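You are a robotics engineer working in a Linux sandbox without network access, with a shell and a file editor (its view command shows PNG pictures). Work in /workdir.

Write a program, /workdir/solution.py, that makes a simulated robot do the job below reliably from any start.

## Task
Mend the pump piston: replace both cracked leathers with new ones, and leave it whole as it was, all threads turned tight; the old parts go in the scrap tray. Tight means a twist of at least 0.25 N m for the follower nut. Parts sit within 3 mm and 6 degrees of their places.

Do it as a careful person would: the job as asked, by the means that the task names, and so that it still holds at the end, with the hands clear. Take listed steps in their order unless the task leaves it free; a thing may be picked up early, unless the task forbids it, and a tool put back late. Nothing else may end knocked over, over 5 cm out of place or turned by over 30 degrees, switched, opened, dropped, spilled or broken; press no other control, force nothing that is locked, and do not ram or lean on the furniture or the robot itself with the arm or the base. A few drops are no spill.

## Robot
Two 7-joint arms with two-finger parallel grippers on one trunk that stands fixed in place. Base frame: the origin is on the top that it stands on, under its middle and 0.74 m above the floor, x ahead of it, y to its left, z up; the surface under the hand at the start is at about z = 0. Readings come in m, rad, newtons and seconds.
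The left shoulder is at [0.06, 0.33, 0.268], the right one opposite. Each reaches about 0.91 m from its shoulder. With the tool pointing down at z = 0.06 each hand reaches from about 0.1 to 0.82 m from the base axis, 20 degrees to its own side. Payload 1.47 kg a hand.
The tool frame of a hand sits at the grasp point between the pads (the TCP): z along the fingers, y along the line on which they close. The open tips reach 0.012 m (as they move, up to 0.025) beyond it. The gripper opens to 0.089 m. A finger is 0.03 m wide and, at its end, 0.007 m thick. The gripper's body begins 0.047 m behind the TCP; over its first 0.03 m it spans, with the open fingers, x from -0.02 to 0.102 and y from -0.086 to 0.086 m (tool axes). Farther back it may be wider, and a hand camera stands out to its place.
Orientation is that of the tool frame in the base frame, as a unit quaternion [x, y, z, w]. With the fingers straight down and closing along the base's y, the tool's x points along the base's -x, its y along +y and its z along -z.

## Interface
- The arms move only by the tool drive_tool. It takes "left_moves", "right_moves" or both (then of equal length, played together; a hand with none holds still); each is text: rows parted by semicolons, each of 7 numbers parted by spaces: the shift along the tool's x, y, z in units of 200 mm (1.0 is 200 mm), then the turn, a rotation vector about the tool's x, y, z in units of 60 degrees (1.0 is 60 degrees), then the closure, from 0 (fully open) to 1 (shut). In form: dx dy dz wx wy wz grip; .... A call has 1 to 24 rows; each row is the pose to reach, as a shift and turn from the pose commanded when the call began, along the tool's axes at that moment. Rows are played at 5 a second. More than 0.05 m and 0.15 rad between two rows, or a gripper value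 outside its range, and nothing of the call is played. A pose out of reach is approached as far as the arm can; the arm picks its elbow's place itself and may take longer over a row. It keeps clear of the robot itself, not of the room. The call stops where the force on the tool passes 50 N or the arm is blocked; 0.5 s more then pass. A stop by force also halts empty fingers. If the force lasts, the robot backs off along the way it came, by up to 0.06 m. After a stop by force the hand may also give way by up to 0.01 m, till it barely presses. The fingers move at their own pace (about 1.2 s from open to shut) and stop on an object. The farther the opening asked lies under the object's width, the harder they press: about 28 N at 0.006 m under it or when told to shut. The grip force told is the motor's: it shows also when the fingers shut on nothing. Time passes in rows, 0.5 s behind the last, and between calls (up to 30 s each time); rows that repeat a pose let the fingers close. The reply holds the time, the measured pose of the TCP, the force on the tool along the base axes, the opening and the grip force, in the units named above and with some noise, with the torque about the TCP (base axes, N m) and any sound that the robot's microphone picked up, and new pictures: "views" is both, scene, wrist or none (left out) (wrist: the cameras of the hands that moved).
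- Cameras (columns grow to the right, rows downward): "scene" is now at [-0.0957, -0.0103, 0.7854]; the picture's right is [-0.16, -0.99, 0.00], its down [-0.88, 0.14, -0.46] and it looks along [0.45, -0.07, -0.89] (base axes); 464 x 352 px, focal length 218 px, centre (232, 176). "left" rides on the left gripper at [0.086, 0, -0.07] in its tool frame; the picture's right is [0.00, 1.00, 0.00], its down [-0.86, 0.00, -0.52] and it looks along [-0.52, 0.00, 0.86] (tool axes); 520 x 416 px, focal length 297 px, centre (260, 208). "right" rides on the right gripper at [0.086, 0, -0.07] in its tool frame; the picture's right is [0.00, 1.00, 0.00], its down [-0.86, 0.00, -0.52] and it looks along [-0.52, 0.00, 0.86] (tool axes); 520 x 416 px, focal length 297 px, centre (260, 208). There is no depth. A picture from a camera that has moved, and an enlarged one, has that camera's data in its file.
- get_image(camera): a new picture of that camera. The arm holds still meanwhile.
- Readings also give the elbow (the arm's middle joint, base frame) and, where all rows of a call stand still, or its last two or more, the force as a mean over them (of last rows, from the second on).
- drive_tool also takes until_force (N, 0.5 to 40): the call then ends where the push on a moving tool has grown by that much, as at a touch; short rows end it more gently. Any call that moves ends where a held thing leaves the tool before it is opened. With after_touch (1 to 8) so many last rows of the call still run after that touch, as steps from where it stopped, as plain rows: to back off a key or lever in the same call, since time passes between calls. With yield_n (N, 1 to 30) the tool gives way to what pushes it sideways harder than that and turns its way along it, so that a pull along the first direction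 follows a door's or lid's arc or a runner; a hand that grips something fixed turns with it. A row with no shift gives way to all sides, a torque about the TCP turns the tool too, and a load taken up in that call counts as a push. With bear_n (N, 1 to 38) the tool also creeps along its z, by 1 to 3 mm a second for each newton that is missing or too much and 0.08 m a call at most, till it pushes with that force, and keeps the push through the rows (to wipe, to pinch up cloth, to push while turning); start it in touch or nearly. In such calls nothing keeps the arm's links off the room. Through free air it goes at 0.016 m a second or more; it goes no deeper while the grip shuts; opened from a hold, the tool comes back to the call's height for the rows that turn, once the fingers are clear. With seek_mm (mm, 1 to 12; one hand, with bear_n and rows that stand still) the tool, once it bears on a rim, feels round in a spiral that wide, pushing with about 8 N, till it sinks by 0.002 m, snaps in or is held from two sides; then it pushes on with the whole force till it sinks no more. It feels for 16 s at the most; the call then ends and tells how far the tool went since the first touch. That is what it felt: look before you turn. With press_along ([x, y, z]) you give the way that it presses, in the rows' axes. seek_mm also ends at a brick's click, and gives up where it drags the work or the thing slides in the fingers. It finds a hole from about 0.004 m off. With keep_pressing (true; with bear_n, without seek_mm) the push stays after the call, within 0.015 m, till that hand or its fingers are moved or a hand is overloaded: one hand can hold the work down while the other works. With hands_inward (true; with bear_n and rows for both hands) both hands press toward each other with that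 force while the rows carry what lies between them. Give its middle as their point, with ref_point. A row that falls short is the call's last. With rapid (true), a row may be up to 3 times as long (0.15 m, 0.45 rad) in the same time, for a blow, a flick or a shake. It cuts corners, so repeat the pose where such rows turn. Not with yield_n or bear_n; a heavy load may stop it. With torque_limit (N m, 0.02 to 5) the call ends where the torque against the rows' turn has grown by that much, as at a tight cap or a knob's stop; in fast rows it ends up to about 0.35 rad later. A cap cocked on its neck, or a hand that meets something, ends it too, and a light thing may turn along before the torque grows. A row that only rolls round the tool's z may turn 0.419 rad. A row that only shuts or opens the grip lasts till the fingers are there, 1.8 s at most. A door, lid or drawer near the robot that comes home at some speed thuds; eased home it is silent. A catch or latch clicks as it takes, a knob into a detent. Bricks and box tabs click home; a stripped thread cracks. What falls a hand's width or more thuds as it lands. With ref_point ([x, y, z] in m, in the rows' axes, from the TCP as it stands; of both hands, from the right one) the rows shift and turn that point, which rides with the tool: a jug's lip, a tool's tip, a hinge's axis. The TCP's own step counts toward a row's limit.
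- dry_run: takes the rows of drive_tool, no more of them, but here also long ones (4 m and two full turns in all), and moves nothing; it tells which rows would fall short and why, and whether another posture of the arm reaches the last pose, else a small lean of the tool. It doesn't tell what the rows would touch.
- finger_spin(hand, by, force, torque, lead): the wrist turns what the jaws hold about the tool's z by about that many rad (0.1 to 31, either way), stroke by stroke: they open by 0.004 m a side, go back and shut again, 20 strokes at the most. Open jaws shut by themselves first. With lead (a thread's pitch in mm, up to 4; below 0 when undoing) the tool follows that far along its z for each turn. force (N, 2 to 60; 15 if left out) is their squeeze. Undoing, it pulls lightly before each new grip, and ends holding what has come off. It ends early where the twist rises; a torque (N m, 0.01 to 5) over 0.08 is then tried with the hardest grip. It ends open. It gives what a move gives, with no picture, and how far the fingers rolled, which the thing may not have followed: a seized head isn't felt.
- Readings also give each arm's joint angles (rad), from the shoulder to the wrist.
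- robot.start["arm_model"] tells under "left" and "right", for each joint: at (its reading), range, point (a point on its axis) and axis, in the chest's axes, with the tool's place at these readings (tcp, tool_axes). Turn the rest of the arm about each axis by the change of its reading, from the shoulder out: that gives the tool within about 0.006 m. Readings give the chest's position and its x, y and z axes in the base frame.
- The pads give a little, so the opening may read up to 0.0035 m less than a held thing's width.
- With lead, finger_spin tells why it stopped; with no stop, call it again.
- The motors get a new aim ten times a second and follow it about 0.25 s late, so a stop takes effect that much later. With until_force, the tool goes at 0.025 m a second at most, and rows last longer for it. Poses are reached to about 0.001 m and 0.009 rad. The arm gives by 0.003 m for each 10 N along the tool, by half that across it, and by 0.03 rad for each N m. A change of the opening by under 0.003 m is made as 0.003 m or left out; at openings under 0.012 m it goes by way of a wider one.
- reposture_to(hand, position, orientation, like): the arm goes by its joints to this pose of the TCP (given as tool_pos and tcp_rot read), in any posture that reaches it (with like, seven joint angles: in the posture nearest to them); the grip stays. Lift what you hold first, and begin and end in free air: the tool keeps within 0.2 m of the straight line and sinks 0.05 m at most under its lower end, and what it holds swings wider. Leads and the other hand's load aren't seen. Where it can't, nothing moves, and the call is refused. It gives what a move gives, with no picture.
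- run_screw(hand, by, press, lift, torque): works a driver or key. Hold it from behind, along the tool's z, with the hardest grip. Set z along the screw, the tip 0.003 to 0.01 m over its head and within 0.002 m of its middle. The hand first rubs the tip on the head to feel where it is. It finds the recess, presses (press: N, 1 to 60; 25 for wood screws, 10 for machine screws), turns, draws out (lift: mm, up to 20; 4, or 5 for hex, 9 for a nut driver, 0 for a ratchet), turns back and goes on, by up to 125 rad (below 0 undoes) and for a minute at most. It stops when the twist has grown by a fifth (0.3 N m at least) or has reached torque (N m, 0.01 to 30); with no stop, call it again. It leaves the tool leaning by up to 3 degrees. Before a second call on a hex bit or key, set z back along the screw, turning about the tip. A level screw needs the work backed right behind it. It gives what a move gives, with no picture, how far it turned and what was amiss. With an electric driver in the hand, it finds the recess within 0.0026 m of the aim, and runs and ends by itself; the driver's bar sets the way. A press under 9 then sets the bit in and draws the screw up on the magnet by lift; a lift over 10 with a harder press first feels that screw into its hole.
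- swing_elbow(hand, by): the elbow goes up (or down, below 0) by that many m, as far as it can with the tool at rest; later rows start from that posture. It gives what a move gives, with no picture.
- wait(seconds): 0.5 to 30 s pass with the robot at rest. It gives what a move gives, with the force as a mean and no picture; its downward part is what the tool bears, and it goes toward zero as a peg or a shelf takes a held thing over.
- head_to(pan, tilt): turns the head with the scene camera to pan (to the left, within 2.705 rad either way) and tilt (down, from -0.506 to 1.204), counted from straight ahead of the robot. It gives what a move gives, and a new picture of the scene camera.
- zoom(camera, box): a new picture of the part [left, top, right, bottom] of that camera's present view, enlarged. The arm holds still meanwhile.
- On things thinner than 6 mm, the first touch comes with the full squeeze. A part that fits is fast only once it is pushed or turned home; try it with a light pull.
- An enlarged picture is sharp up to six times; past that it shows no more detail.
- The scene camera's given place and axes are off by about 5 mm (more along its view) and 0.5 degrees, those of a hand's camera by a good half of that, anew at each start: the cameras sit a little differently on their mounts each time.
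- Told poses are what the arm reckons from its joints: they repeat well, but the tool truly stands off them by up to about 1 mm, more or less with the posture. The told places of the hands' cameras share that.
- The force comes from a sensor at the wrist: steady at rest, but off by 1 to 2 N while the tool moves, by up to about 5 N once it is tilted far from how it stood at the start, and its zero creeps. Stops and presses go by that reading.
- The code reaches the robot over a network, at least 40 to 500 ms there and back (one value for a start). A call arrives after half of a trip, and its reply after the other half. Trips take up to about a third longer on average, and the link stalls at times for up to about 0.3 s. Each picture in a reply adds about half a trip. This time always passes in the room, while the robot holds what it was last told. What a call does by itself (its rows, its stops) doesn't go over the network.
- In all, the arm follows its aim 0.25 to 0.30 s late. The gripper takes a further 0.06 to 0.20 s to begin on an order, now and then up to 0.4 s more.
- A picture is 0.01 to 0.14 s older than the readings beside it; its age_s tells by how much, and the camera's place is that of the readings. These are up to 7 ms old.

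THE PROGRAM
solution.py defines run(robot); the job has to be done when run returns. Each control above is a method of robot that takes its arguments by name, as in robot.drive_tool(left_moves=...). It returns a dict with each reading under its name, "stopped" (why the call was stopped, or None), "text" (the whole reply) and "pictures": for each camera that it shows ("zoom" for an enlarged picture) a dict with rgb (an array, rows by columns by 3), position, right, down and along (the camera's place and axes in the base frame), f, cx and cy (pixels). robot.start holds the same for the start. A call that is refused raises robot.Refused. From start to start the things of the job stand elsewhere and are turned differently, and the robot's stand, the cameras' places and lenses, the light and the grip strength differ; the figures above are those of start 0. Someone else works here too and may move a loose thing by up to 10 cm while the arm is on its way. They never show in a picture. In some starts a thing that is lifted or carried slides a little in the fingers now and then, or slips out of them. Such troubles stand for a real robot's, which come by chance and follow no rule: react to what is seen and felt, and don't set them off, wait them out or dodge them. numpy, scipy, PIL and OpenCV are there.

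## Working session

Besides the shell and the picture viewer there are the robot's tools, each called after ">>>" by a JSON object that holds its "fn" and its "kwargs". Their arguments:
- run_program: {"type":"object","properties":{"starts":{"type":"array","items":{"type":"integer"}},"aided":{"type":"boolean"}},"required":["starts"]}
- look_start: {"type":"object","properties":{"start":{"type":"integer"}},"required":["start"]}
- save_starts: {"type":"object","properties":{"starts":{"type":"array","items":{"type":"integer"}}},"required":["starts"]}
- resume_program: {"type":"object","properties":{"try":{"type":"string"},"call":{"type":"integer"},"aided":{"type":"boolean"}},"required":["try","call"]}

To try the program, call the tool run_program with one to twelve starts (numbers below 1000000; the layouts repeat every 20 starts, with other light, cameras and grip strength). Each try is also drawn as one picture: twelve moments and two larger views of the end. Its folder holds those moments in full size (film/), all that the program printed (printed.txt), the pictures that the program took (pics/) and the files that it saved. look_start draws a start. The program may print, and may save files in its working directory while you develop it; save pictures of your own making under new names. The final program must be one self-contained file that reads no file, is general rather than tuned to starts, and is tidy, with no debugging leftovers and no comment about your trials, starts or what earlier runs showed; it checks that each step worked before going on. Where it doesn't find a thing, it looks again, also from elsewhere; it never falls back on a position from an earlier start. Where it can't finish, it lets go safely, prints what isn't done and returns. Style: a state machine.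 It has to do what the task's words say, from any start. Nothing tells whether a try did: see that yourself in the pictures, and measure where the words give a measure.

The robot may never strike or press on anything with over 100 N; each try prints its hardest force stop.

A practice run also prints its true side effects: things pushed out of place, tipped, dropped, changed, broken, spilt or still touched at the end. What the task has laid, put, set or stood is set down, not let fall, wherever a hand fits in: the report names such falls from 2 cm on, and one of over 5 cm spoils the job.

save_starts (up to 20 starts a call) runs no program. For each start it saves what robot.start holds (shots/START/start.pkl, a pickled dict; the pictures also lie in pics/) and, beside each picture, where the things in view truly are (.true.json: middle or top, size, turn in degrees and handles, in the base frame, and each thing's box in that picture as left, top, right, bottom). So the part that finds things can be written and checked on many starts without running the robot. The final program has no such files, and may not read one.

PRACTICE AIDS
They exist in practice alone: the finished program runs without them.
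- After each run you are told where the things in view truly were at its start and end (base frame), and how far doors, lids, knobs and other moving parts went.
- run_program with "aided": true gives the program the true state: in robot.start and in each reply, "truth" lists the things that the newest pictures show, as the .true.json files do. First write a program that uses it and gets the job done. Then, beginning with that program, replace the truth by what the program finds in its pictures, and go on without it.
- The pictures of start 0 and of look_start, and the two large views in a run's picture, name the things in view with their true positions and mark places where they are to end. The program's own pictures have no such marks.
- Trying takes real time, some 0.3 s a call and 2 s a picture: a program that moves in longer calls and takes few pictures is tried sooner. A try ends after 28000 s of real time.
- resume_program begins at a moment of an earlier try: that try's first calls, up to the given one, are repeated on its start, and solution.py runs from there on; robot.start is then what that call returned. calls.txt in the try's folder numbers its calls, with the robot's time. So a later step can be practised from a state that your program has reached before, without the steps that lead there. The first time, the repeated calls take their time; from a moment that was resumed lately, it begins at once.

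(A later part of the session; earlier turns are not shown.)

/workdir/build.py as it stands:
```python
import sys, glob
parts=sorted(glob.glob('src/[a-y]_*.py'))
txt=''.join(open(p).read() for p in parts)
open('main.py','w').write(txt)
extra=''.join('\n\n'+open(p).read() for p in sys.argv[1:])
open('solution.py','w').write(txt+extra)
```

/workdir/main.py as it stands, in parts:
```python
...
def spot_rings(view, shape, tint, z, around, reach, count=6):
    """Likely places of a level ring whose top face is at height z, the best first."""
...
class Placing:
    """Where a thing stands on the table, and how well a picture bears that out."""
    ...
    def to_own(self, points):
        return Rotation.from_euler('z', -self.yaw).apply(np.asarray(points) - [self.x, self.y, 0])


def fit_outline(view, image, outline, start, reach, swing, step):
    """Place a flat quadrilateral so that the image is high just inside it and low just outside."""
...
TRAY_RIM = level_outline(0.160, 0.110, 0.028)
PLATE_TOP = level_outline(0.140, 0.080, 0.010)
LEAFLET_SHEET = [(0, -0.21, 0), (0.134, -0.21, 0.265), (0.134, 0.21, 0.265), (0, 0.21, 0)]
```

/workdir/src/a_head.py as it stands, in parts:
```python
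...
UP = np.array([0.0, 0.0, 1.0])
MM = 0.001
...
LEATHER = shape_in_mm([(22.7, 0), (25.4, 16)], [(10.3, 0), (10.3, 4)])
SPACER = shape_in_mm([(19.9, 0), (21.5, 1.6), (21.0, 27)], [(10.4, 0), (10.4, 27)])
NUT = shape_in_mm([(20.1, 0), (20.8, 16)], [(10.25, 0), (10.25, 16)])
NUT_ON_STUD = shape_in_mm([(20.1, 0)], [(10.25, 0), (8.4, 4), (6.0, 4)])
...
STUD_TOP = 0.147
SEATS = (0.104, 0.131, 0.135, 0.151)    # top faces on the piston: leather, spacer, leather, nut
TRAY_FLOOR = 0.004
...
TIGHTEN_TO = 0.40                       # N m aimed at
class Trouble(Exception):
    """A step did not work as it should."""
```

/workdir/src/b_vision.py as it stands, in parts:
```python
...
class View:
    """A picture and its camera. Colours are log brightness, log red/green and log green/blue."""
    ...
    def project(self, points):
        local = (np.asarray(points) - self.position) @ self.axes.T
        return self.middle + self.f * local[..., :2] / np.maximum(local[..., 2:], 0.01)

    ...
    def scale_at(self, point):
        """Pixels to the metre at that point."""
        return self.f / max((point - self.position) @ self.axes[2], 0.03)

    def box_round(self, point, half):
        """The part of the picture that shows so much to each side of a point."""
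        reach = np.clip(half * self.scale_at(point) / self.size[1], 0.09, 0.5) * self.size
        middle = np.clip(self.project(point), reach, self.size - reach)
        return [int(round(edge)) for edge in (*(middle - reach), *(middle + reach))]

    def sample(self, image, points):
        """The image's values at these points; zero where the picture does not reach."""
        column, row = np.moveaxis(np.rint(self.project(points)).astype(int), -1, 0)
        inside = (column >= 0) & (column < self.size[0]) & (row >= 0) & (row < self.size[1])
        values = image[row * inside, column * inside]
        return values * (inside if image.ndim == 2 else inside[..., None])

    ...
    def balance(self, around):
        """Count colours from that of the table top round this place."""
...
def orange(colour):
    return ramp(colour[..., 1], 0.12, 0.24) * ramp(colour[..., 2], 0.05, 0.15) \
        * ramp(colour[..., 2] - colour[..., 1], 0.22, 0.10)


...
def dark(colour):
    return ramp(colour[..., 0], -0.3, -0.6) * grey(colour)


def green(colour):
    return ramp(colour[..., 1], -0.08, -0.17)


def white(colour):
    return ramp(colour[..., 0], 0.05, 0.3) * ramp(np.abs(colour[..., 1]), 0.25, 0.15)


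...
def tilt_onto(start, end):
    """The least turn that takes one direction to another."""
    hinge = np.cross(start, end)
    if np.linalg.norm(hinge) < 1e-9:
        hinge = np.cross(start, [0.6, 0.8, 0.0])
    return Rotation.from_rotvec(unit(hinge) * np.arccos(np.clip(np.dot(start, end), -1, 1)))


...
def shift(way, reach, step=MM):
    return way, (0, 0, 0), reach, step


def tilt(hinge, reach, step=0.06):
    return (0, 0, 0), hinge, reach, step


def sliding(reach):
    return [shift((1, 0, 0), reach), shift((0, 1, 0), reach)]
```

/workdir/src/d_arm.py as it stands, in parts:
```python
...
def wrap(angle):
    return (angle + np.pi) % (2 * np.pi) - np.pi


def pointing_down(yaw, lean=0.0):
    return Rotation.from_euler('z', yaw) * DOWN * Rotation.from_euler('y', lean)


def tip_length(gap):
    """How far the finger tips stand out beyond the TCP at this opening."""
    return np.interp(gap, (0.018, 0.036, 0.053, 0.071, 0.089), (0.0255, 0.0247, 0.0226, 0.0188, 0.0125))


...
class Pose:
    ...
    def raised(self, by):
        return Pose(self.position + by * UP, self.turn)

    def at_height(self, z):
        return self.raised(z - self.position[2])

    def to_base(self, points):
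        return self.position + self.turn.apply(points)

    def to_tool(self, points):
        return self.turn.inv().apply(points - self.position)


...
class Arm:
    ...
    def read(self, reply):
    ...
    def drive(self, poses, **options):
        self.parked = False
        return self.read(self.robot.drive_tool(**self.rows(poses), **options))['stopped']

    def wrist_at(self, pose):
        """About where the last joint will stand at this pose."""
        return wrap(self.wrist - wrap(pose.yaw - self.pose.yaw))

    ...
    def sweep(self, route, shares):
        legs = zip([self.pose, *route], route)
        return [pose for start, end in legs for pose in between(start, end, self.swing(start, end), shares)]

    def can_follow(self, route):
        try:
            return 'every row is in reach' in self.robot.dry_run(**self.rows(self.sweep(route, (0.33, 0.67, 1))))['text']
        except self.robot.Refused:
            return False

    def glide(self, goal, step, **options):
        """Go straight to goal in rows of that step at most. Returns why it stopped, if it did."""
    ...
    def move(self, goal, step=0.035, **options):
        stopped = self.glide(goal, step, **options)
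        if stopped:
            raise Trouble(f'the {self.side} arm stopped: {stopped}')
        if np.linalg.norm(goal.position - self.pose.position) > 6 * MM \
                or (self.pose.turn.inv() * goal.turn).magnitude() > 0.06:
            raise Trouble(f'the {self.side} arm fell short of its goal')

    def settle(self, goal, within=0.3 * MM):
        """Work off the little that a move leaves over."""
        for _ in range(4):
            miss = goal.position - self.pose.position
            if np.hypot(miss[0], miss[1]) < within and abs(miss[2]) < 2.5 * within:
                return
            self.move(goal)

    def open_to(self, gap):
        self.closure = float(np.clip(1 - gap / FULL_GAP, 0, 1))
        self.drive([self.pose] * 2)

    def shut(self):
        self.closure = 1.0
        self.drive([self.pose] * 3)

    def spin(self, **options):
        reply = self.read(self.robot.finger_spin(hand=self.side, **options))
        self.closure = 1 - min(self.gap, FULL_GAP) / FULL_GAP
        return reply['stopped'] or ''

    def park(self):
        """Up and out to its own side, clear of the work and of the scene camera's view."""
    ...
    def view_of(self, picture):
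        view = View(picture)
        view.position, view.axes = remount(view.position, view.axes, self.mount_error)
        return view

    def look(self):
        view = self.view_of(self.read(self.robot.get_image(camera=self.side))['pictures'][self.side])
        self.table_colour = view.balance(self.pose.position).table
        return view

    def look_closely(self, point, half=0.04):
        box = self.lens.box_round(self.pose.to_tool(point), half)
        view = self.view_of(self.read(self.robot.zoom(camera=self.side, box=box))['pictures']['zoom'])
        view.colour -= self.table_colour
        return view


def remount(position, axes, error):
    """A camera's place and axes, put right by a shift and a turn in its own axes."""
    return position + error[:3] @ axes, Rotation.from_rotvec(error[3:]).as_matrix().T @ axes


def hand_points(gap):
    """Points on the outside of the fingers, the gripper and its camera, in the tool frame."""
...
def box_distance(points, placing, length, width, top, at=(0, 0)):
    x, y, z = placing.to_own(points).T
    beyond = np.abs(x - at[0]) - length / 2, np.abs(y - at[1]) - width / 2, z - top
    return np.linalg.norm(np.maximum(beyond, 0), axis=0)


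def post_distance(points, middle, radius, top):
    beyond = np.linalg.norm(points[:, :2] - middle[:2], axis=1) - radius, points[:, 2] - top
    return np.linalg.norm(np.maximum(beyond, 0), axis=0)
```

```bash
cd /workdir && cat > src/e_bench.py <<'E'


# ------------------------------------------------------------------ what is known of the table

@dataclass(eq=False)
class Part:
    name: str
    shape: Shape
    tint: object                # how like its own colour a pixel is
    grip_depth: float           # of the finger tips under its top face
    scrap: bool = False
    top: np.ndarray = None      # middle of the top face, where it was last seen
    missing: bool = False

    @property
    def width(self):
        return 2 * self.shape.radius


class Bench:
    """The things on the table, as far as the pictures have shown them."""

    def __init__(self):
        self.leaflet = self.tray = self.plate = self.stud = None
        self.old = [Part(f'{which} cracked leather', LEATHER, dark, 14 * MM, scrap=True) for which in ('lower', 'upper')]
        self.new = [Part(f'{which} new leather', LEATHER, orange, 13.5 * MM, missing=True) for which in ('lower', 'upper')]
        self.spacer = Part('spacer', SPACER, grey, 21 * MM)
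        self.nut = Part('follower nut', NUT, brass, 13 * MM)
        self.parts = [*self.old, *self.new, self.spacer, self.nut]
        self.stack = [self.old[0], self.spacer, self.old[1], self.nut]
        self.mended = [self.new[0], self.spacer, self.new[1], self.nut]
        self.held = None
        self.scrapped = []

    @property
    def stripped(self):
        return not any(part.scrap for part in self.stack)

    def on_axis(self, z):
        return np.array([self.stud[0], self.stud[1], z])

    def loose(self):
        return [part for part in self.parts if part is not self.held and part not in self.stack and not part.missing]

    def clearance(self, points, apart_from=None):
        """How near these points come to anything that stands on the table."""
        distances = [post_distance(points, part.top, part.shape.radius, part.top[2])
                     for part in self.loose() if part is not apart_from]
        if self.plate:
            distances += [box_distance(points, self.plate, 0.140, 0.080, 0.012),
                          box_distance(points, self.plate, 0.090, 0.058, 0.045),
                          post_distance(points, self.stud, 0.026, 0.158)]
        if self.tray:
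            for way in (1, -1):
                distances += [box_distance(points, self.tray, 0.160, 0.005, 0.028, (0, way * 0.0525)),
                              box_distance(points, self.tray, 0.005, 0.110, 0.028, (way * 0.0775, 0))]
        if self.leaflet:
            x, _, z = self.leaflet.to_own(points).T
            before_sheet = 0.9 * (-x) + 0.42 * z
            distances.append(np.maximum(before_sheet, box_distance(points, self.leaflet, 0.2, 0.42, 0.268, (0.1, 0))) - 0.008)
        else:
            distances.append(points[:, 2] - 0.27)
        return min(distance.min() for distance in distances)

    def sheet_mask(self, view):
        """Zero where the leaflet is in the picture: its drawings are no parts."""
        mask = np.ones(view.size[::-1], np.float32)
        if self.leaflet:
            corners = view.project(self.leaflet.to_base(LEAFLET_SHEET))
            cv2.fillConvexPoly(mask, np.rint(corners).astype(np.int32), 0)
        return mask

    def find_leaflet(self, view):
        found = fit_outline(view, white(view.colour), LEAFLET_SHEET, Placing(0.35, 0, 0), 0.4, 1.4, 0.02)
        if found.score > 0.3:
            self.leaflet = found

    def find_tray(self, view):
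        start, reach = (self.tray, 0.13) if self.tray else (Placing(0.3, 0, 0), 0.6)
        found = fit_outline(view, green(view.colour), TRAY_RIM, start, reach, np.pi / 2, 0.016)
        floor = found.to_base([(x, y, 0.02) for x in np.linspace(-0.07, 0.07, 9) for y in np.linspace(-0.045, 0.045, 7)])
        if found.score < 0.45 or view.sample(green(view.colour), floor).mean() < 0.45:
            return False
        for part in self.scrapped:
            part.top = found.to_base(self.tray.to_own(part.top))
        self.tray = found
        return True

    def find_piston(self, view):
        off_sheet = self.sheet_mask(view)
        start, reach = (self.plate, 0.03) if self.plate else (Placing(0.3, 0, 0), 0.5)
        plate = fit_outline(view, orange(view.colour) * off_sheet, PLATE_TOP, start, reach, np.pi / 2, 0.012)
        if plate.score < 0.35:
            return
        nuts = self.rings(view, NUT_ON_STUD, brass, SEATS[-1], (plate.x, plate.y), 0.03)
        if nuts:
            self.stud = nuts[0].top - (SEATS[-1] - STUD_TOP) * UP
            self.plate = Placing(self.stud[0], self.stud[1], plate.yaw)

    def rings(self, view, shape, tint, z, around, reach):
        """The level rings of one kind that a picture shows, the clearest first."""
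        off_sheet = self.sheet_mask(view)
        fits = [fit_ring(view, shape, place, UP, sliding(3 * MM))
                for place in spot_rings(view, shape, tint, z, around, reach) if view.sample(off_sheet, place) > 0]
        return sorted((fit for fit in fits if is_like(fit, tint)), key=lambda fit: -fit.support)

    def find_part(self, view, part, reach):
        """Look for a loose part round its last place, leaving out the other parts' places."""
        around = self.stud if part.top is None else part.top
        if not part.missing:
            fit = fit_ring(view, part.shape, part.top, UP, sliding(12 * MM))
            if is_like(fit, part.tint):
                part.top = fit.top
                return True
        taken = [other.top for other in self.loose() if other is not part and other.tint is part.tint]
        for fit in self.rings(view, part.shape, part.tint, part.shape.height, around, reach):
            if all(np.linalg.norm(fit.top[:2] - place[:2]) > 0.03 for place in [self.stud, *taken]):
                part.top, part.missing = fit.top, False
                return True
        return False


def is_like(fit, tint):
    return fit.support > 0.5 and tint(fit.colour).mean() > 0.5


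def disc(middle, radius):
    x, y = np.mgrid[-1:1:13j, -1:1:13j].reshape(2, -1)
    return middle + radius * np.stack([x, y, 0 * x], -1)[np.hypot(x, y) <= 1]
E
cat > src/f_job.py <<'E'


# ------------------------------------------------------------------ the job

TRAVEL_HEIGHTS = (0.22, 0.27, 0.34, 0.40)   # of the TCP
APPROACH = 0.07                             # from here the hand goes straight down
YAWS = np.radians(np.arange(-180, 180, 15))
LEANS = (0.0, 0.2, -0.2, 0.35, -0.35)
MOST_TROUBLES = 14


class Job:
    """The state machine. Each state does one step and checks it; what is known picks the next."""

    def __init__(self, robot):
        self.robot = robot
        self.arms = [Arm(robot, 'right'), Arm(robot, 'left')]
        self.arm = self.holder = None       # the arm that works on the piston, the arm that holds a part
        self.home_yaw = 0.0
        self.bench = Bench()
        self.held_top = self.held_axis = None       # the held part in the tool frame
        self.calibrated = self.tight = self.inspected = False

    def next_state(self):
        bench = self.bench
        if self.arm is None:
            return self.survey
        if not self.calibrated:
            return self.calibrate
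        if bench.held:
            if bench.held.scrap:
                return self.scrap
            return self.thread_on if bench.stripped and self.held_well() else self.lay_aside
        if self.wanted():
            return self.fetch
        if not bench.stripped:
            return self.unscrew if bench.stack[-1] is bench.nut else self.pull_off
        if not self.tight:
            return self.tighten
        return None if self.inspected else self.inspect

    def run(self):
        state, troubles = self.survey, 0
        for _ in range(150):
            try:
                state()
                state = self.next_state()
            except (Trouble, self.robot.Refused) as trouble:
                print(f'{state.__name__}: {trouble}')
                state, troubles = self.recover, troubles + 1
            if state is None or troubles > MOST_TROUBLES:
                break
        self.finish()

    def wanted(self):
        """The loose part that has to be picked up next, if any."""
        bench = self.bench
        for part in bench.old:
            if part not in bench.stack and part not in bench.scrapped:
                return part
        return bench.mended[len(bench.stack)] if bench.stripped and len(bench.stack) < len(SEATS) else None

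    # ---- ways for the hand

    def route(self, arm, goal, *then):
        """A clear way up, across and down to goal that the arm can follow, and on to the poses after it."""
        points = hand_points(arm.gap)
        start = arm.pose
        hub = np.array([0.3, (start.position[1] + goal.position[1]) / 2, 0.0])
        for detour in (False, True):
            for height in TRAVEL_HEIGHTS:
                level = max(height, goal.position[2])
                across = [Pose(hub + level * UP, goal.turn)] * detour + [goal.at_height(level)]
                route = [start.at_height(max(level, start.position[2])), *across]
                swept = arm.sweep(route, np.linspace(0.1, 1, 10))[9:]
                if self.bench.clearance(np.concatenate([pose.to_base(points) for pose in swept])) > 0.025:
                    if arm.can_follow([*route, goal, *then]):
                        return [*route, goal]
                    break
        return None

    def follow(self, arm, route):
        for pose in route:
            if np.linalg.norm(pose.position - arm.pose.position) > 3 * MM \
                    or (arm.pose.turn.inv() * pose.turn).magnitude() > 0.02:
                arm.move(pose)
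                self.check_hold()

    def travel(self, arm, goal):
        self.make_way_for(arm)
        route = self.route(arm, goal)
        if route is None:
            raise Trouble('no way leads there')
        self.follow(arm, route)

    def make_way_for(self, arm):
        for other in self.arms:
            if other is not arm:
                other.park()

    def plan(self, arm, pose_at, gap, leans=(0.0,), apart_from=None, most=40):
        """The best yaw and lean for a pose near the table. Returns them and the way to above that pose."""
        points, options = hand_points(gap), []
        for lean, yaw in itertools.product(leans, YAWS):
            pose = pose_at(yaw, lean)
            room = self.bench.clearance(pose.to_base(points), apart_from)
            wrist = abs(arm.wrist_at(pose))
            if room > 4 * MM and wrist < 2.8:
                cost = 0.3 * abs(wrap(yaw - self.home_yaw)) + 6 * abs(lean) + 120 * max(0.0, 0.022 - room) \
                    + 2 * max(0.0, wrist - 2.2)
                options.append((cost, yaw, lean, pose))
        for _, yaw, lean, pose in sorted(options, key=lambda option: option[0])[:most]:
            route = self.route(arm, pose.raised(APPROACH), pose, pose.raised(-4 * MM))
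            if route:
                return yaw, lean, route
        return None

    def gripping(self, part, top, yaw, lean=0.0):
        """The pose at which the fingers take a level part with its top face there."""
        turn = pointing_down(yaw, lean)
        tips = top - (part.grip_depth - 0.015 * abs(np.sin(lean))) * UP
        return Pose(tips - turn.apply([0, 0, tip_length(part.width)]), turn)

    def carrying(self, top, yaw):
        """The pose at which the held part is level with its top face there."""
        turn = pointing_down(yaw)
        turn = tilt_onto(turn.apply(self.held_axis), UP) * turn
        return Pose(top - turn.apply(self.held_top), turn)

    def over_piston(self, z=TRAVEL_HEIGHTS[0], yaw=0.0):
        return Pose(self.bench.on_axis(z), pointing_down(self.home_yaw + yaw))

    # ---- holding

    def grip(self, arm, part):
        arm.shut()
        if abs(arm.gap - part.width) > 4 * MM:
            raise Trouble(f'the fingers did not close on the {part.name}')
        self.take_hold(arm, part)

    def take_hold(self, arm, part):
        self.bench.held, self.holder = part, arm
        self.held_top = arm.pose.to_tool(part.top) * [1, 0, 1]
        self.held_axis = arm.pose.turn.inv().apply(UP)
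        arm.closure = 1.0

    def check_hold(self):
        part = self.bench.held
        if part and self.holder.gap < 0.6 * part.width:
            raise Trouble(f'the {part.name} has left the fingers')

    def measure_held(self):
        """See how the part lies in the fingers."""
        arm, part = self.holder, self.bench.held
        view = arm.look_closely(arm.pose.to_base(self.held_top - 6 * MM * self.held_axis))
        x, y, z = arm.pose.turn.as_matrix().T
        for reach in (1, 3):
            freedoms = [shift(x, reach * 5 * MM), shift(y, MM), shift(z, reach * 4 * MM, 1.3 * MM), tilt(y, reach * 0.15)]
            fit = fit_ring(view, part.shape, arm.pose.to_base(self.held_top), arm.pose.turn.apply(self.held_axis), freedoms)
            if fit.support > 0.42:
                self.held_top, self.held_axis = arm.pose.to_tool(fit.top), arm.pose.turn.inv().apply(fit.axis)
                return
        self.check_hold()
        raise Trouble(f'the {part.name} is not seen in the fingers')

    def held_well(self):
        part = self.bench.held
        depth = tip_length(part.width) - self.held_top[2]
        return self.holder is self.arm and self.held_axis[2] < -np.cos(0.12) and abs(self.held_top[0]) < 7 * MM \
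            and abs(depth - part.grip_depth) < 5.5 * MM

    def let_go(self):
        arm, part = self.holder, self.bench.held
        part.top = arm.pose.to_base(self.held_top)
        arm.open_to(arm.gap + 9 * MM)
        self.bench.held = None

    def set_down(self, spot, yaw):
        """Lower the held part till it stands on that spot, let go and draw back."""
        arm, part = self.holder, self.bench.held
        goal = self.carrying(spot + part.shape.height * UP, yaw)
        stopped = arm.glide(goal.raised(8 * MM), 5 * MM, until_force=4) or arm.glide(goal.raised(-6 * MM), 2 * MM, until_force=2)
        self.check_hold()
        if not stopped or arm.pose.position[2] - goal.position[2] > 3.5 * MM:
            raise Trouble(f'the {part.name} did not come to rest where it should')
        self.let_go()
        arm.move(arm.pose.raised(APPROACH), 0.015)

    # ---- looking

    def views(self, around):
        """Pictures from one place after another: the head's, enlarged ones, then a hand's from above."""
        self.make_way_for(None)
        head = View(self.robot.head_to(pan=0.0, tilt=1.1)['pictures']['scene']).balance(around)
        yield head
        for side in (0, 0.25, -0.25):
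            box = head.box_round(np.array([around[0], around[1] + side, 0.03]), 0.27)
            view = View(self.robot.zoom(camera='scene', box=box)['pictures']['zoom'])
            view.colour -= head.table
            yield view
        for ahead, side in ((0, 0), (0, 0.25), (-0.15, 0.12), (-0.15, -0.12), (0, -0.25), (0.15, 0), (0, -0.45), (0, 0.45)):
            place = np.array([max(around[0] + ahead, 0.18), around[1] + side, 0.36])
            arm = self.arms[int(place[1] > 0.3)]
            self.make_way_for(arm)
            route = self.route(arm, Pose(place, pointing_down(arm.outward * np.pi / 2, 0.5)))
            if route:
                self.follow(arm, route)
                yield arm.look()

    def search(self, part):
        around = self.bench.stud if part.top is None else part.top
        for view in self.views(around):
            if view.scale_at(around) > 400 and self.bench.find_part(view, part, 0.55):
                return
        raise Trouble(f'the {part.name} is not found')

    def sight_on_piston(self, part, shape, reach):
        """Measure how high a part stands on the stud."""
        view = self.arm.look_closely(part.top)
        fit = fit_ring(view, shape, self.bench.on_axis(part.top[2]), UP, [*sliding(MM), shift(UP, reach)])
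        if fit.support < 0.42:
            return False
        part.top = fit.top
        return True

    def is_bare(self, view, spot):
        colour = view.sample(view.colour, disc(spot, 0.04))
        return np.mean(np.abs(colour[:, 1:]).max(1) > 0.13) < 0.04 and np.mean(dark(colour)) < 0.3

    # ---- states

    def survey(self):
        """Find the leaflet, the piston, the tray and the new leathers, and choose the arm."""
        bench = self.bench
        for view in self.views(np.array([0.27, 0.0, 0.0])):
            if not bench.leaflet:
                bench.find_leaflet(view)
            if not bench.tray:
                bench.find_tray(view)
            if view.scale_at(np.array([0.27, 0.0, 0.0])) < 400:
                continue
            if not bench.plate:
                bench.find_piston(view)
            for part in bench.new:
                if bench.plate and part.missing:
                    bench.find_part(view, part, 0.55)
            if bench.tray and bench.plate and not any(part.missing for part in bench.new):
                break
        else:
            raise Trouble('the piston, the tray or a new leather is not found')
        for part, seat in zip(bench.stack, SEATS):
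            part.top = bench.on_axis(seat)
        for arm, turn in itertools.product(self.arms, (1.6, 2.2, 1.0)):
            self.make_way_for(arm)
            self.home_yaw = arm.outward * turn
            if self.route(arm, self.over_piston(), self.over_piston(0.11)):
                self.arm = arm
                return
        raise Trouble('no arm reaches the piston')

    def calibrate(self):
        """Look at the nut from several sides to learn where the stud stands and how the hand's camera sits."""
        bench, arm = self.bench, self.arm
        arm.open_to(FULL_GAP)
        arm.mount_error = np.zeros(6)
        nut, sightings = bench.on_axis(SEATS[-1]), []
        for z, yaw in ((0.27, 0.0), (0.19, 1.5), (0.19, -1.5), (0.19, 0.0)):
            goal = Pose(np.array([nut[0], nut[1], z]), pointing_down(self.home_yaw + yaw))
            if not sightings:
                self.travel(arm, goal)
                arm.look()
            elif arm.can_follow([goal]):
                arm.move(goal)
            view = arm.look_closely(nut, 0.045)
            fit = fit_ring(view, NUT_ON_STUD, nut, UP, [*sliding(0.012 if sightings else 0.02), shift(UP, 6 * MM, 2 * MM)])
            if not is_like(fit, brass):
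                raise Trouble('the nut is not seen on the piston')
            nut = nut if sightings else fit.top
            sightings.append((view.position, view.axes, view.axes @ (fit.top - view.position)))

        def misfit(unknowns):
            error, top = unknowns[:6], np.append(unknowns[6:], SEATS[-1])
            seen = [position + local @ axes for *told, local in sightings for position, axes in [remount(*told, error)]]
            return np.concatenate([(np.array(seen) - top).ravel() / (0.25 * MM), error[:3] / (4 * MM), error[3:] / 0.006])

        solution = least_squares(misfit, np.append(np.zeros(6), nut[:2]), x_scale=MM)
        if np.abs(solution.fun).max() > 5:
            raise Trouble('the looks at the nut disagree')
        arm.mount_error = solution.x[:6]
        bench.stud = np.append(solution.x[6:], STUD_TOP)
        bench.plate.x, bench.plate.y = solution.x[6:]
        for part, seat in zip(bench.stack, SEATS):
            part.top = bench.on_axis(seat)
        self.calibrated = True

    def reach_round(self, part):
        """Bring the open fingers down round a part on the piston."""
        arm = self.arm
        goal = self.gripping(part, self.bench.on_axis(part.top[2]), self.home_yaw)
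        if np.linalg.norm(goal.position - arm.pose.position) < 0.012 and arm.gap > part.width + 6 * MM:
            arm.open_to(part.width + 0.016)
            arm.move(goal)
        else:
            self.travel(arm, self.over_piston(0.195))
            arm.open_to(part.width + 0.016)
            arm.move(goal, 5 * MM, until_force=5)
        arm.settle(goal)

    def unscrew(self):
        """Turn the nut off its thread and lift it."""
        bench, arm, nut = self.bench, self.arm, self.bench.nut
        self.reach_round(nut)
        for _ in range(5):
            if 'come off' in arm.spin(by=-31, force=30, lead=-1.4):
                break
            if not self.sight_on_piston(nut, NUT, 0.012):
                raise Trouble('the nut is not seen on the piston')
            self.reach_round(nut)
        else:
            raise Trouble('the nut does not come off')
        nut.top = arm.pose.to_base([0, 0, tip_length(nut.width) - nut.grip_depth])
        self.take_hold(arm, nut)
        self.lift_off()

    def pull_off(self):
        """Lift the top leather or the spacer off the stud."""
        part = self.bench.stack[-1]
        self.reach_round(part)
        self.grip(self.arm, part)
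        self.lift_off()

    def lift_off(self):
        bench, arm = self.bench, self.arm
        part = bench.stack.pop()
        rise = STUD_TOP + 6 * MM + part.shape.height - part.top[2]
        arm.move(arm.pose.raised(max(rise, 5 * MM)), 5 * MM, until_force=15)
        self.check_hold()
        arm.move(arm.pose.at_height(TRAVEL_HEIGHTS[0]), 0.02)
        self.measure_held()

    def free_spots(self):
        """Places on the table near the piston with room all round, the handiest first."""
        bench, spots = self.bench, []
        for radius, angle in itertools.product((0.13, 0.16, 0.19, 0.22), YAWS):
            spot = bench.on_axis(0.0) + radius * np.array([np.cos(angle), np.sin(angle), 0.0])
            room = bench.clearance(spot[None])
            robot_room = min(np.linalg.norm(spot[:2] - foot) for foot in ((0, 0), (0.03, 0.26), (0.03, -0.26)))
            if room > 0.05 and robot_room > 0.14 and spot[0] > 0.1:
                spots.append((radius + 3 * max(0.0, 0.085 - room) + 2 * max(0.0, 0.22 - robot_room), spot))
        return [spot for _, spot in sorted(spots, key=lambda entry: entry[0])]

    def lay_aside(self):
        """Set the held part down on a bare spot: to keep it for later, or to take it anew."""
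        bench, arm, part = self.bench, self.holder, self.bench.held
        covered = []
        for spot in self.free_spots():
            if any(np.linalg.norm(spot - other) < 0.05 for other in covered):
                continue
            top = spot + part.shape.height * UP
            plan = self.plan(arm, lambda yaw, _: self.carrying(top, yaw), part.width + 0.016, most=4)
            if plan is None:
                continue
            yaw, _, route = plan
            self.follow(arm, route[:-1])
            if self.is_bare(arm.look(), spot):
                break
            covered.append(spot)
        else:
            raise Trouble(f'there is no free spot for the {part.name}')
        self.follow(arm, [self.carrying(top + 0.04 * UP, yaw)])
        self.measure_held()
        self.set_down(spot, yaw)
        if not bench.find_part(arm.look(), part, 0.13):
            part.missing = True

    def scrap(self):
        """Set a cracked leather down in the free half of the tray."""
        bench, arm, part = self.bench, self.holder, self.bench.held
        for _ in range(4):
            before = bench.tray
            slots = [before.to_base([way * 0.036, 0, TRAY_FLOOR]) for way in (1, -1)]
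            spot = max(slots, key=lambda slot: bench.clearance(slot[None] + 0.04 * UP) - 0.01 * np.linalg.norm(slot - bench.stud))
            top = spot + part.shape.height * UP
            plan = self.plan(arm, lambda yaw, _: self.carrying(top, yaw), part.width + 9 * MM)
            if plan is None:
                raise Trouble('the tray is out of reach')
            yaw, _, route = plan
            self.follow(arm, route[:-1])
            if not bench.find_tray(arm.look()):
                self.search_tray()
            elif np.linalg.norm(bench.tray.to_own(spot) - before.to_own(spot)) < 5 * MM:
                break
        else:
            raise Trouble('the tray does not stay in its place')
        self.follow(arm, [self.carrying(top + 0.045 * UP, yaw)])
        self.measure_held()
        self.set_down(spot, yaw)
        bench.scrapped.append(part)

    def search_tray(self):
        around = self.bench.tray.to_base(np.zeros(3))
        if not any(self.bench.find_tray(view) for view in self.views(around)):
            raise Trouble('the tray is not found')

    def fetch(self):
        """Pick a loose part up from the table."""
        bench, part = self.bench, self.wanted()
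        if part.missing:
            self.search(part)
        gap = part.width + 0.014
        for arm in sorted(self.arms, key=lambda each: each is not self.arm):
            self.make_way_for(arm)
            plan = self.plan(arm, lambda yaw, lean: self.gripping(part, part.top, yaw, lean), gap, LEANS, part, 80)
            if plan:
                break
        else:
            raise Trouble(f'no hand reaches the {part.name}')
        yaw, lean, route = plan
        planned = part.top
        self.follow(arm, route[:-1])
        arm.open_to(gap)
        for height in (None, APPROACH, 0.0):
            if height is not None:
                goal = self.gripping(part, part.top, yaw, lean).raised(height)
                arm.move(goal, **({} if height else {'step': 5 * MM, 'until_force': 4}))
            before = part.top
            if not bench.find_part(arm.look(), part, 0.14):
                part.missing = True
                raise Trouble(f'the {part.name} is not where it was')
            if np.linalg.norm(part.top - planned) > 0.02 or (height == 0 and np.linalg.norm(part.top - before) > 4 * MM):
                raise Trouble(f'the {part.name} has moved')
        arm.settle(self.gripping(part, part.top, yaw, lean), 0.6 * MM)
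        self.grip(arm, part)
        arm.move(arm.pose.raised(0.04), 0.01)
        self.check_hold()

    def thread_on(self):
        """Slide the held part down the stud onto its seat."""
        bench, arm, part = self.bench, self.arm, self.bench.held
        clear = STUD_TOP + part.shape.height + 0.012
        self.travel(arm, self.carrying(bench.on_axis(clear), self.home_yaw))
        self.measure_held()
        if not self.held_well():
            return
        seat = SEATS[len(bench.stack)] + (6 * MM if part is bench.nut else 0.0)
        mouth = STUD_TOP + part.shape.inner[-1][1] + 2.5 * MM
        start = self.carrying(bench.on_axis(mouth), self.home_yaw)
        arm.move(start, 5 * MM, until_force=6)
        arm.settle(start)
        stopped = arm.glide(arm.pose.raised(seat - mouth), 2.25 * MM, until_force=12)
        self.check_hold()
        if stopped and arm.pose.to_base(self.held_top)[2] > seat + 2 * MM:
            arm.drive([arm.pose] * 4, bear_n=8, seek_mm=3)
        self.measure_held()
        if abs(arm.pose.to_base(self.held_top)[2] - seat) > 2.5 * MM:
            raise Trouble(f'the {part.name} does not go down onto its seat')
        self.let_go()
        bench.stack.append(part)
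        if part is not bench.nut:
            arm.move(arm.pose.at_height(0.2), 0.015)
            if not self.sight_on_piston(part, part.shape, 6 * MM) or abs(part.top[2] - seat) > 2 * MM:
                raise Trouble(f'the {part.name} is not seen on its seat')

    def tighten(self):
        """Run the nut down its thread till the twist is there, and see that it sits on the leather."""
        arm, nut = self.arm, self.bench.nut
        for _ in range(5):
            self.reach_round(nut)
            stopped = arm.spin(by=31, force=30, lead=1.5, torque=TIGHTEN_TO)
            if not self.sight_on_piston(nut, NUT, 0.012):
                raise Trouble('the nut is not seen on the piston')
            if 'torque asked for' in stopped:
                if abs(nut.top[2] - SEATS[-1]) > 1.5 * MM:
                    raise Trouble('the nut binds above its seat')
                self.tight = True
                return
        raise Trouble('the nut does not get tight')

    def inspect(self):
        """A last look: the cracked leathers have to lie in the tray."""
        self.arm.move(self.arm.pose.at_height(TRAVEL_HEIGHTS[0]), 0.015)
        self.inspected = True

    def recover(self):
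        """Get the hands clear and find out what became of the part in hand."""
        bench = self.bench
        part = bench.held
        if part and self.holder.gap < 0.6 * part.width:
            part.top, part.missing, bench.held = self.holder.pose.position * [1, 1, 0], True, None
        for arm in self.arms:
            if not arm.parked:
                if not (bench.held and arm is self.holder):
                    arm.open_to(max(arm.gap + 6 * MM, 0.06))
                if arm.pose.position[2] < TRAVEL_HEIGHTS[0]:
                    arm.glide(arm.pose.at_height(TRAVEL_HEIGHTS[0]), 5 * MM, until_force=15)

    def finish(self):
        bench = self.bench
        self.make_way_for(None)
        undone = [f'the {part.name} is not in the scrap tray' for part in bench.old if part not in bench.scrapped]
        undone += [f'the {part.name} is not on the piston' for part in bench.mended if part not in bench.stack]
        undone += ['the nut is not turned tight'] * (not self.tight)
        print('Not done: ' + '; '.join(undone) + '.' if undone else 'The piston is mended and the nut is tight.')


def run(robot):
    Job(robot).run()
E
cat > dev.py <<'E'
# ---- development log (not part of the final program)
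import functools, traceback, time
np.set_printoptions(precision=4, suppress=True, linewidth=220)
LOG = open('log.txt', 'w')
CLOCK = [0.0, 0]
def log(*a):
    print('%6.1f #%d' % tuple(CLOCK), *a, file=LOG, flush=True)
class Spy:
    def __init__(s, robot): s._r = robot; s.start = robot.start; s.Refused = robot.Refused
    def __getattr__(s, name):
        fn = getattr(s._r, name)
        def call(**kw):
            r = fn(**kw); CLOCK[1] += 1
            CLOCK[0] = r.get('clock', CLOCK[0])
            if name == 'dry_run':
                if 'every row' not in r['text']: log('    dry:', r['text'][:150])
            elif r.get('stopped') or name == 'finger_spin' or 'sound' in r['text']:
                keys = ('clock', 'left_', 'right_', 'chest', 'head', 'right joints', 'left joints')
                log('   ', name, ' | '.join(l for l in r['text'].split('\n') if not l.startswith(keys))[:260])
            return r
        return call
def wrap_method(cls, name, after=None, before=False):
    fn = getattr(cls, name)
    @functools.wraps(fn)
    def w(self, *a, **k):
        if before: log('STATE', name, self.bench.held.name if self.bench.held else (self.wanted().name if self.wanted() else ''))
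        try: r = fn(self, *a, **k)
        except Trouble as t:
            if before: log('  TROUBLE', t, [l.name for l in traceback.extract_tb(t.__traceback__) if l.name != 'w'])
            raise
        if after: log('  ', name, after(self, r, *a))
        return r
    setattr(cls, name, w)
def pl(p): return None if p is None else '(%.3f %.3f %.0f s%.2f)' % (p.x, p.y, np.degrees(p.yaw), p.score)
AFTER = dict(
    survey=lambda s, r: f'leaf {pl(s.bench.leaflet)} tray {pl(s.bench.tray)} plate {pl(s.bench.plate)} new {[p.top for p in s.bench.new]} {s.arm.side} {s.home_yaw}',
    calibrate=lambda s, r: f'{s.arm.mount_error * 1000} stud {s.bench.stud}')
for n in ('survey calibrate unscrew pull_off lay_aside scrap fetch thread_on tighten inspect recover turn_over').split():
    if hasattr(Job, n): wrap_method(Job, n, AFTER.get(n), True)
wrap_method(Job, 'measure_held', lambda s, r: f'{s.held_top * 1000} tilt {np.degrees(s.held_axis[0]):.1f} base {s.holder.pose.to_base(s.held_top)} gap {s.holder.gap} F {s.holder.force}')
wrap_method(Job, 'plan', lambda s, r, *a: r and f'{a[0].side} yaw {np.degrees(r[0]):.0f} lean {r[1]} via {[np.round(p.position, 3).tolist() for p in r[2]]}')
wrap_method(Job, 'sight_on_piston', lambda s, r, *a: f'{r} {a[0].top}')
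wrap_method(Bench, 'find_part', lambda s, r, *a: f'{a[1].name} {r} {a[1].top}')
wrap_method(Bench, 'find_tray', lambda s, r, *a: f'{r} {pl(s.tray)}')
_fit = fit_ring
def fit_ring(view, shape, top, axis, freedoms):
    f = _fit(view, shape, top, axis, freedoms)
    if len(freedoms) > 2 or freedoms[0][2] > 0.004: log('      fit s%.2f' % f.support, 'd', np.round((f.top - top) * 1000, 2), 'col', np.round(np.median(f.colour, 0), 2))
    return f
def run(robot):
    t = time.time()
    try: Job(Spy(robot)).run()
    except Exception: log(traceback.format_exc()); raise
    log('END real %.0f s' % (time.time() - t))
E
python3 build.py dev.py && python3 -c "import main"
```

```text
(no output)
```

>>> {"fn": "run_program", "kwargs": {"starts": [1,8]}}

```text
start 1: the program crashed; ended at 22 s after 13 calls; force stops 0; side effects: none; picture: runs/016_start1/film.png
truly, at the start (base frame, m): spacer ring middle [0.28, -0.11, 0.117], turned -90.0 degrees; new leather middle [0.317, 0.162, 0.008], turned 152.0 degrees; new leather middle [0.336, -0.004, 0.008], turned 84.0 degrees; follower nut middle [0.28, -0.11, 0.143], turned -90.0 degrees; cracked leather middle [0.28, -0.11, 0.096], turned -90.0 degrees; cracked leather middle [0.28, -0.11, 0.127], turned -90.0 degrees; scrap tray top [0.29, -0.36, 0.004], turned -93.0 degrees; leaflet middle [0.532, -0.033, 0.133], turned -99.0 degrees; scrap tray middle [0.29, -0.36, 0.014], turned -93.0 degrees
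truly, at the end (base frame, m): spacer ring middle [0.28, -0.11, 0.117], turned -90.0 degrees; new leather middle [0.317, 0.162, 0.008], turned 152.0 degrees; new leather middle [0.336, -0.004, 0.008], turned 84.0 degrees; follower nut middle [0.28, -0.11, 0.143], turned -90.0 degrees; cracked leather middle [0.28, -0.11, 0.096], turned -90.0 degrees; cracked leather middle [0.28, -0.11, 0.127], turned -90.0 degrees; scrap tray top [0.29, -0.36, 0.004], turned -93.0 degrees; leaflet middle [0.532, -0.033, 0.133], turned -99.0 degrees; scrap tray middle [0.29, -0.36, 0.014], turned -93.0 degrees
Traceback (most recent call last):
  File "solution.py", line 1259, in run
    try: Job(Spy(robot)).run()
         ~~~~~~~~~~~~~~~~~~~^^
  File "solution.py", line 744, in run
    state()
    ~~~~~^^
  File "solution.py", line 1234, in w
    try: r = fn(self, *a, **k)
             ~~^^^^^^^^^^^^^^^
  File "solution.py", line 969, in calibrate
    arm.look()
    ~~~~~~~~^^
  File "solution.py", line 534, in look
    view = self.view_of(self.read(self.robot.get_image(camera=self.side))['pictures'][self.side])
                        ~~~~~~~~~^^^^^^^^^^^^^^^^^^^^^^^^^^^^^^^^^^^^^^^^
  File "solution.py", line 427, in read
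    self.pose = Pose(reading('tool_pos'), Rotation.from_quat(reading('tcp_rot')))
                     ~~~~~~~^^^^^^^^^^^^
  File "solution.py", line 425, in reading
    return np.array(reply[f'{self.side}_{name}'], float)
                    ~~~~~^^^^^^^^^^^^^^^^^^^^^^^
KeyError: 'right_tool_pos'

start 8: the program crashed; ended at 19 s after 13 calls; force stops 0; side effects: none; picture: runs/016_start8/film.png
truly, at the start (base frame, m): spacer ring middle [0.23, -0.06, 0.117], turned -90.0 degrees; new leather middle [0.322, -0.042, 0.008], turned -12.0 degrees; new leather middle [0.338, 0.138, 0.008], turned 86.0 degrees; follower nut middle [0.23, -0.06, 0.143], turned -90.0 degrees; cracked leather middle [0.23, -0.06, 0.096], turned -90.0 degrees; cracked leather middle [0.23, -0.06, 0.127], turned -90.0 degrees; scrap tray top [0.24, -0.31, 0.004], turned -93.0 degrees; leaflet middle [0.511, 0.006, 0.133], turned -85.0 degrees; scrap tray middle [0.24, -0.31, 0.014], turned -93.0 degrees
truly, at the end (base frame, m): new leather middle [0.322, -0.042, 0.008], turned -12.0 degrees; new leather middle [0.338, 0.138, 0.008], turned 86.0 degrees; follower nut middle [0.23, -0.06, 0.143], turned -90.0 degrees; cracked leather middle [0.23, -0.06, 0.096], turned -90.0 degrees; cracked leather middle [0.23, -0.06, 0.127], turned -90.0 degrees; scrap tray top [0.24, -0.31, 0.004], turned -93.0 degrees; leaflet middle [0.511, 0.006, 0.133], turned -85.0 degrees; scrap tray middle [0.24, -0.31, 0.014], turned -93.0 degrees
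Traceback (most recent call last):
  File "solution.py", line 1259, in run
    try: Job(Spy(robot)).run()
         ~~~~~~~~~~~~~~~~~~~^^
  File "solution.py", line 744, in run
    state()
    ~~~~~^^
  File "solution.py", line 1234, in w
    try: r = fn(self, *a, **k)
             ~~^^^^^^^^^^^^^^^
  File "solution.py", line 969, in calibrate
    arm.look()
    ~~~~~~~~^^
  File "solution.py", line 534, in look
    view = self.view_of(self.read(self.robot.get_image(camera=self.side))['pictures'][self.side])
                        ~~~~~~~~~^^^^^^^^^^^^^^^^^^^^^^^^^^^^^^^^^^^^^^^^
  File "solution.py", line 427, in read
    self.pose = Pose(reading('tool_pos'), Rotation.from_quat(reading('tcp_rot')))
                     ~~~~~~~^^^^^^^^^^^^
  File "solution.py", line 425, in reading
    return np.array(reply[f'{self.side}_{name}'], float)
                    ~~~~~^^^^^^^^^^^^^^^^^^^^^^^
KeyError: 'right_tool_pos'
```

```bash
cd /workdir && python3 - <<'E'
p='/workdir/src/d_arm.py'
s=open(p).read()
s=s.replace("self.view_of(self.read(self.robot.get_image(camera=self.side))['pictures'][self.side])","self.view_of(self.robot.get_image(camera=self.side)['pictures'][self.side])")
s=s.replace("self.view_of(self.read(self.robot.zoom(camera=self.side, box=box))['pictures']['zoom'])","self.view_of(self.robot.zoom(camera=self.side, box=box)['pictures']['zoom'])")
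open(p,'w').write(s)
E
python3 build.py dev.py; wc -l src/*.py main.py; cat runs/016_start*/log.txt | grep -v "^ " | head; grep -h -v "File\|\^\|~" runs/016_start*/log.txt | cut -c1-250 | head -20
```

```text
    55 src/a_head.py
   218 src/b_vision.py
    78 src/c_find.py
   218 src/d_arm.py
   129 src/e_bench.py
   507 src/f_job.py
  1205 main.py
  2410 total
KeyError: 'right_tool_pos'

KeyError: 'right_tool_pos'

   0.0 #0 STATE survey 
  13.6 #7    find_tray True (0.284 -0.360 -96 s0.95)
  13.6 #8    find_part lower new leather True [0.3176 0.1578 0.016 ]
  13.6 #8    find_part upper new leather True [ 0.3357 -0.0077  0.016 ]
  13.6 #9    survey leaf (0.450 -0.020 -11 s0.72) tray (0.284 -0.360 -96 s0.95) plate (0.279 -0.113 -90 s1.00) new [array([0.3176, 0.1578, 0.016 ]), array([ 0.3357, -0.0077,  0.016 ])] right -1.6
  13.6 #9 STATE calibrate 
  21.2 #13 Traceback (most recent call last):
    try: Job(Spy(robot)).run()
    state()
    try: r = fn(self, *a, **k)
    arm.look()
    view = self.view_of(self.read(self.robot.get_image(camera=self.side))['pictures'][self.side])
    self.pose = Pose(reading('tool_pos'), Rotation.from_quat(reading('tcp_rot')))
    return np.array(reply[f'{self.side}_{name}'], float)
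KeyError: 'right_tool_pos'

   0.0 #0 STATE survey 
  12.1 #7    find_tray True (0.236 -0.304 -96 s0.94)
  12.1 #8    find_part lower new leather True [0.3414 0.1468 0.016 ]
  12.1 #8    find_part upper new leather True [ 0.3239 -0.035   0.016 ]
```

>>> {"fn": "run_program", "kwargs": {"starts": [1,8]}}

```text
start 1: the program ran to its end; ended at 557 s after 236 calls; force stops 0; side effects: none; picture: runs/017_start1/film.png
truly, at the start (base frame, m): spacer ring middle [0.28, -0.11, 0.117], turned -90.0 degrees; new leather middle [0.317, 0.162, 0.008], turned 152.0 degrees; new leather middle [0.336, -0.004, 0.008], turned 84.0 degrees; follower nut middle [0.28, -0.11, 0.143], turned -90.0 degrees; cracked leather middle [0.28, -0.11, 0.096], turned -90.0 degrees; cracked leather middle [0.28, -0.11, 0.127], turned -90.0 degrees; scrap tray top [0.29, -0.36, 0.004], turned -93.0 degrees; leaflet middle [0.532, -0.033, 0.133], turned -99.0 degrees; scrap tray middle [0.29, -0.36, 0.014], turned -93.0 degrees
truly, at the end (base frame, m): spacer ring middle [0.28, -0.109, 0.117], turned -90.0 degrees; new leather middle [0.281, -0.11, 0.096], turned 150.0 degrees; new leather middle [0.28, -0.109, 0.127], turned 98.0 degrees; follower nut middle [0.28, -0.11, 0.143], turned -128.0 degrees; cracked leather middle [0.289, -0.393, 0.012], turned -88.0 degrees; cracked leather middle [0.293, -0.32, 0.012], turned -88.0 degrees; scrap tray top [0.29, -0.36, 0.004], turned -93.0 degrees
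The piston is mended and the nut is tight.

start 8: the program ran to its end; ended at 587 s after 259 calls; force stops 0; side effects: none; picture: runs/017_start8/film.png
truly, at the start (base frame, m): spacer ring middle [0.23, -0.06, 0.117], turned -90.0 degrees; new leather middle [0.322, -0.042, 0.008], turned -12.0 degrees; new leather middle [0.338, 0.138, 0.008], turned 86.0 degrees; follower nut middle [0.23, -0.06, 0.143], turned -90.0 degrees; cracked leather middle [0.23, -0.06, 0.096], turned -90.0 degrees; cracked leather middle [0.23, -0.06, 0.127], turned -90.0 degrees; scrap tray top [0.24, -0.31, 0.004], turned -93.0 degrees; leaflet middle [0.511, 0.006, 0.133], turned -85.0 degrees; scrap tray middle [0.24, -0.31, 0.014], turned -93.0 degrees
truly, at the end (base frame, m): spacer ring middle [0.23, -0.06, 0.117], turned 167.0 degrees; new leather middle [0.23, -0.059, 0.127], turned 76.0 degrees; new leather middle [0.23, -0.06, 0.096], turned 9.0 degrees; follower nut middle [0.23, -0.06, 0.143], turned 73.0 degrees; cracked leather middle [0.239, -0.343, 0.012], turned -88.0 degrees; cracked leather middle [0.24, -0.267, 0.012], turned -88.0 degrees; scrap tray top [0.24, -0.31, 0.004], turned -93.0 degrees
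fetch: the right arm stopped: stopped in row 14 (right hand): the force on the tool changed by as much as was asked; the commanded pose now lies on the row's line, as far along as the tool got
fetch: the spacer has moved
The piston is mended and the nut is tight.
```

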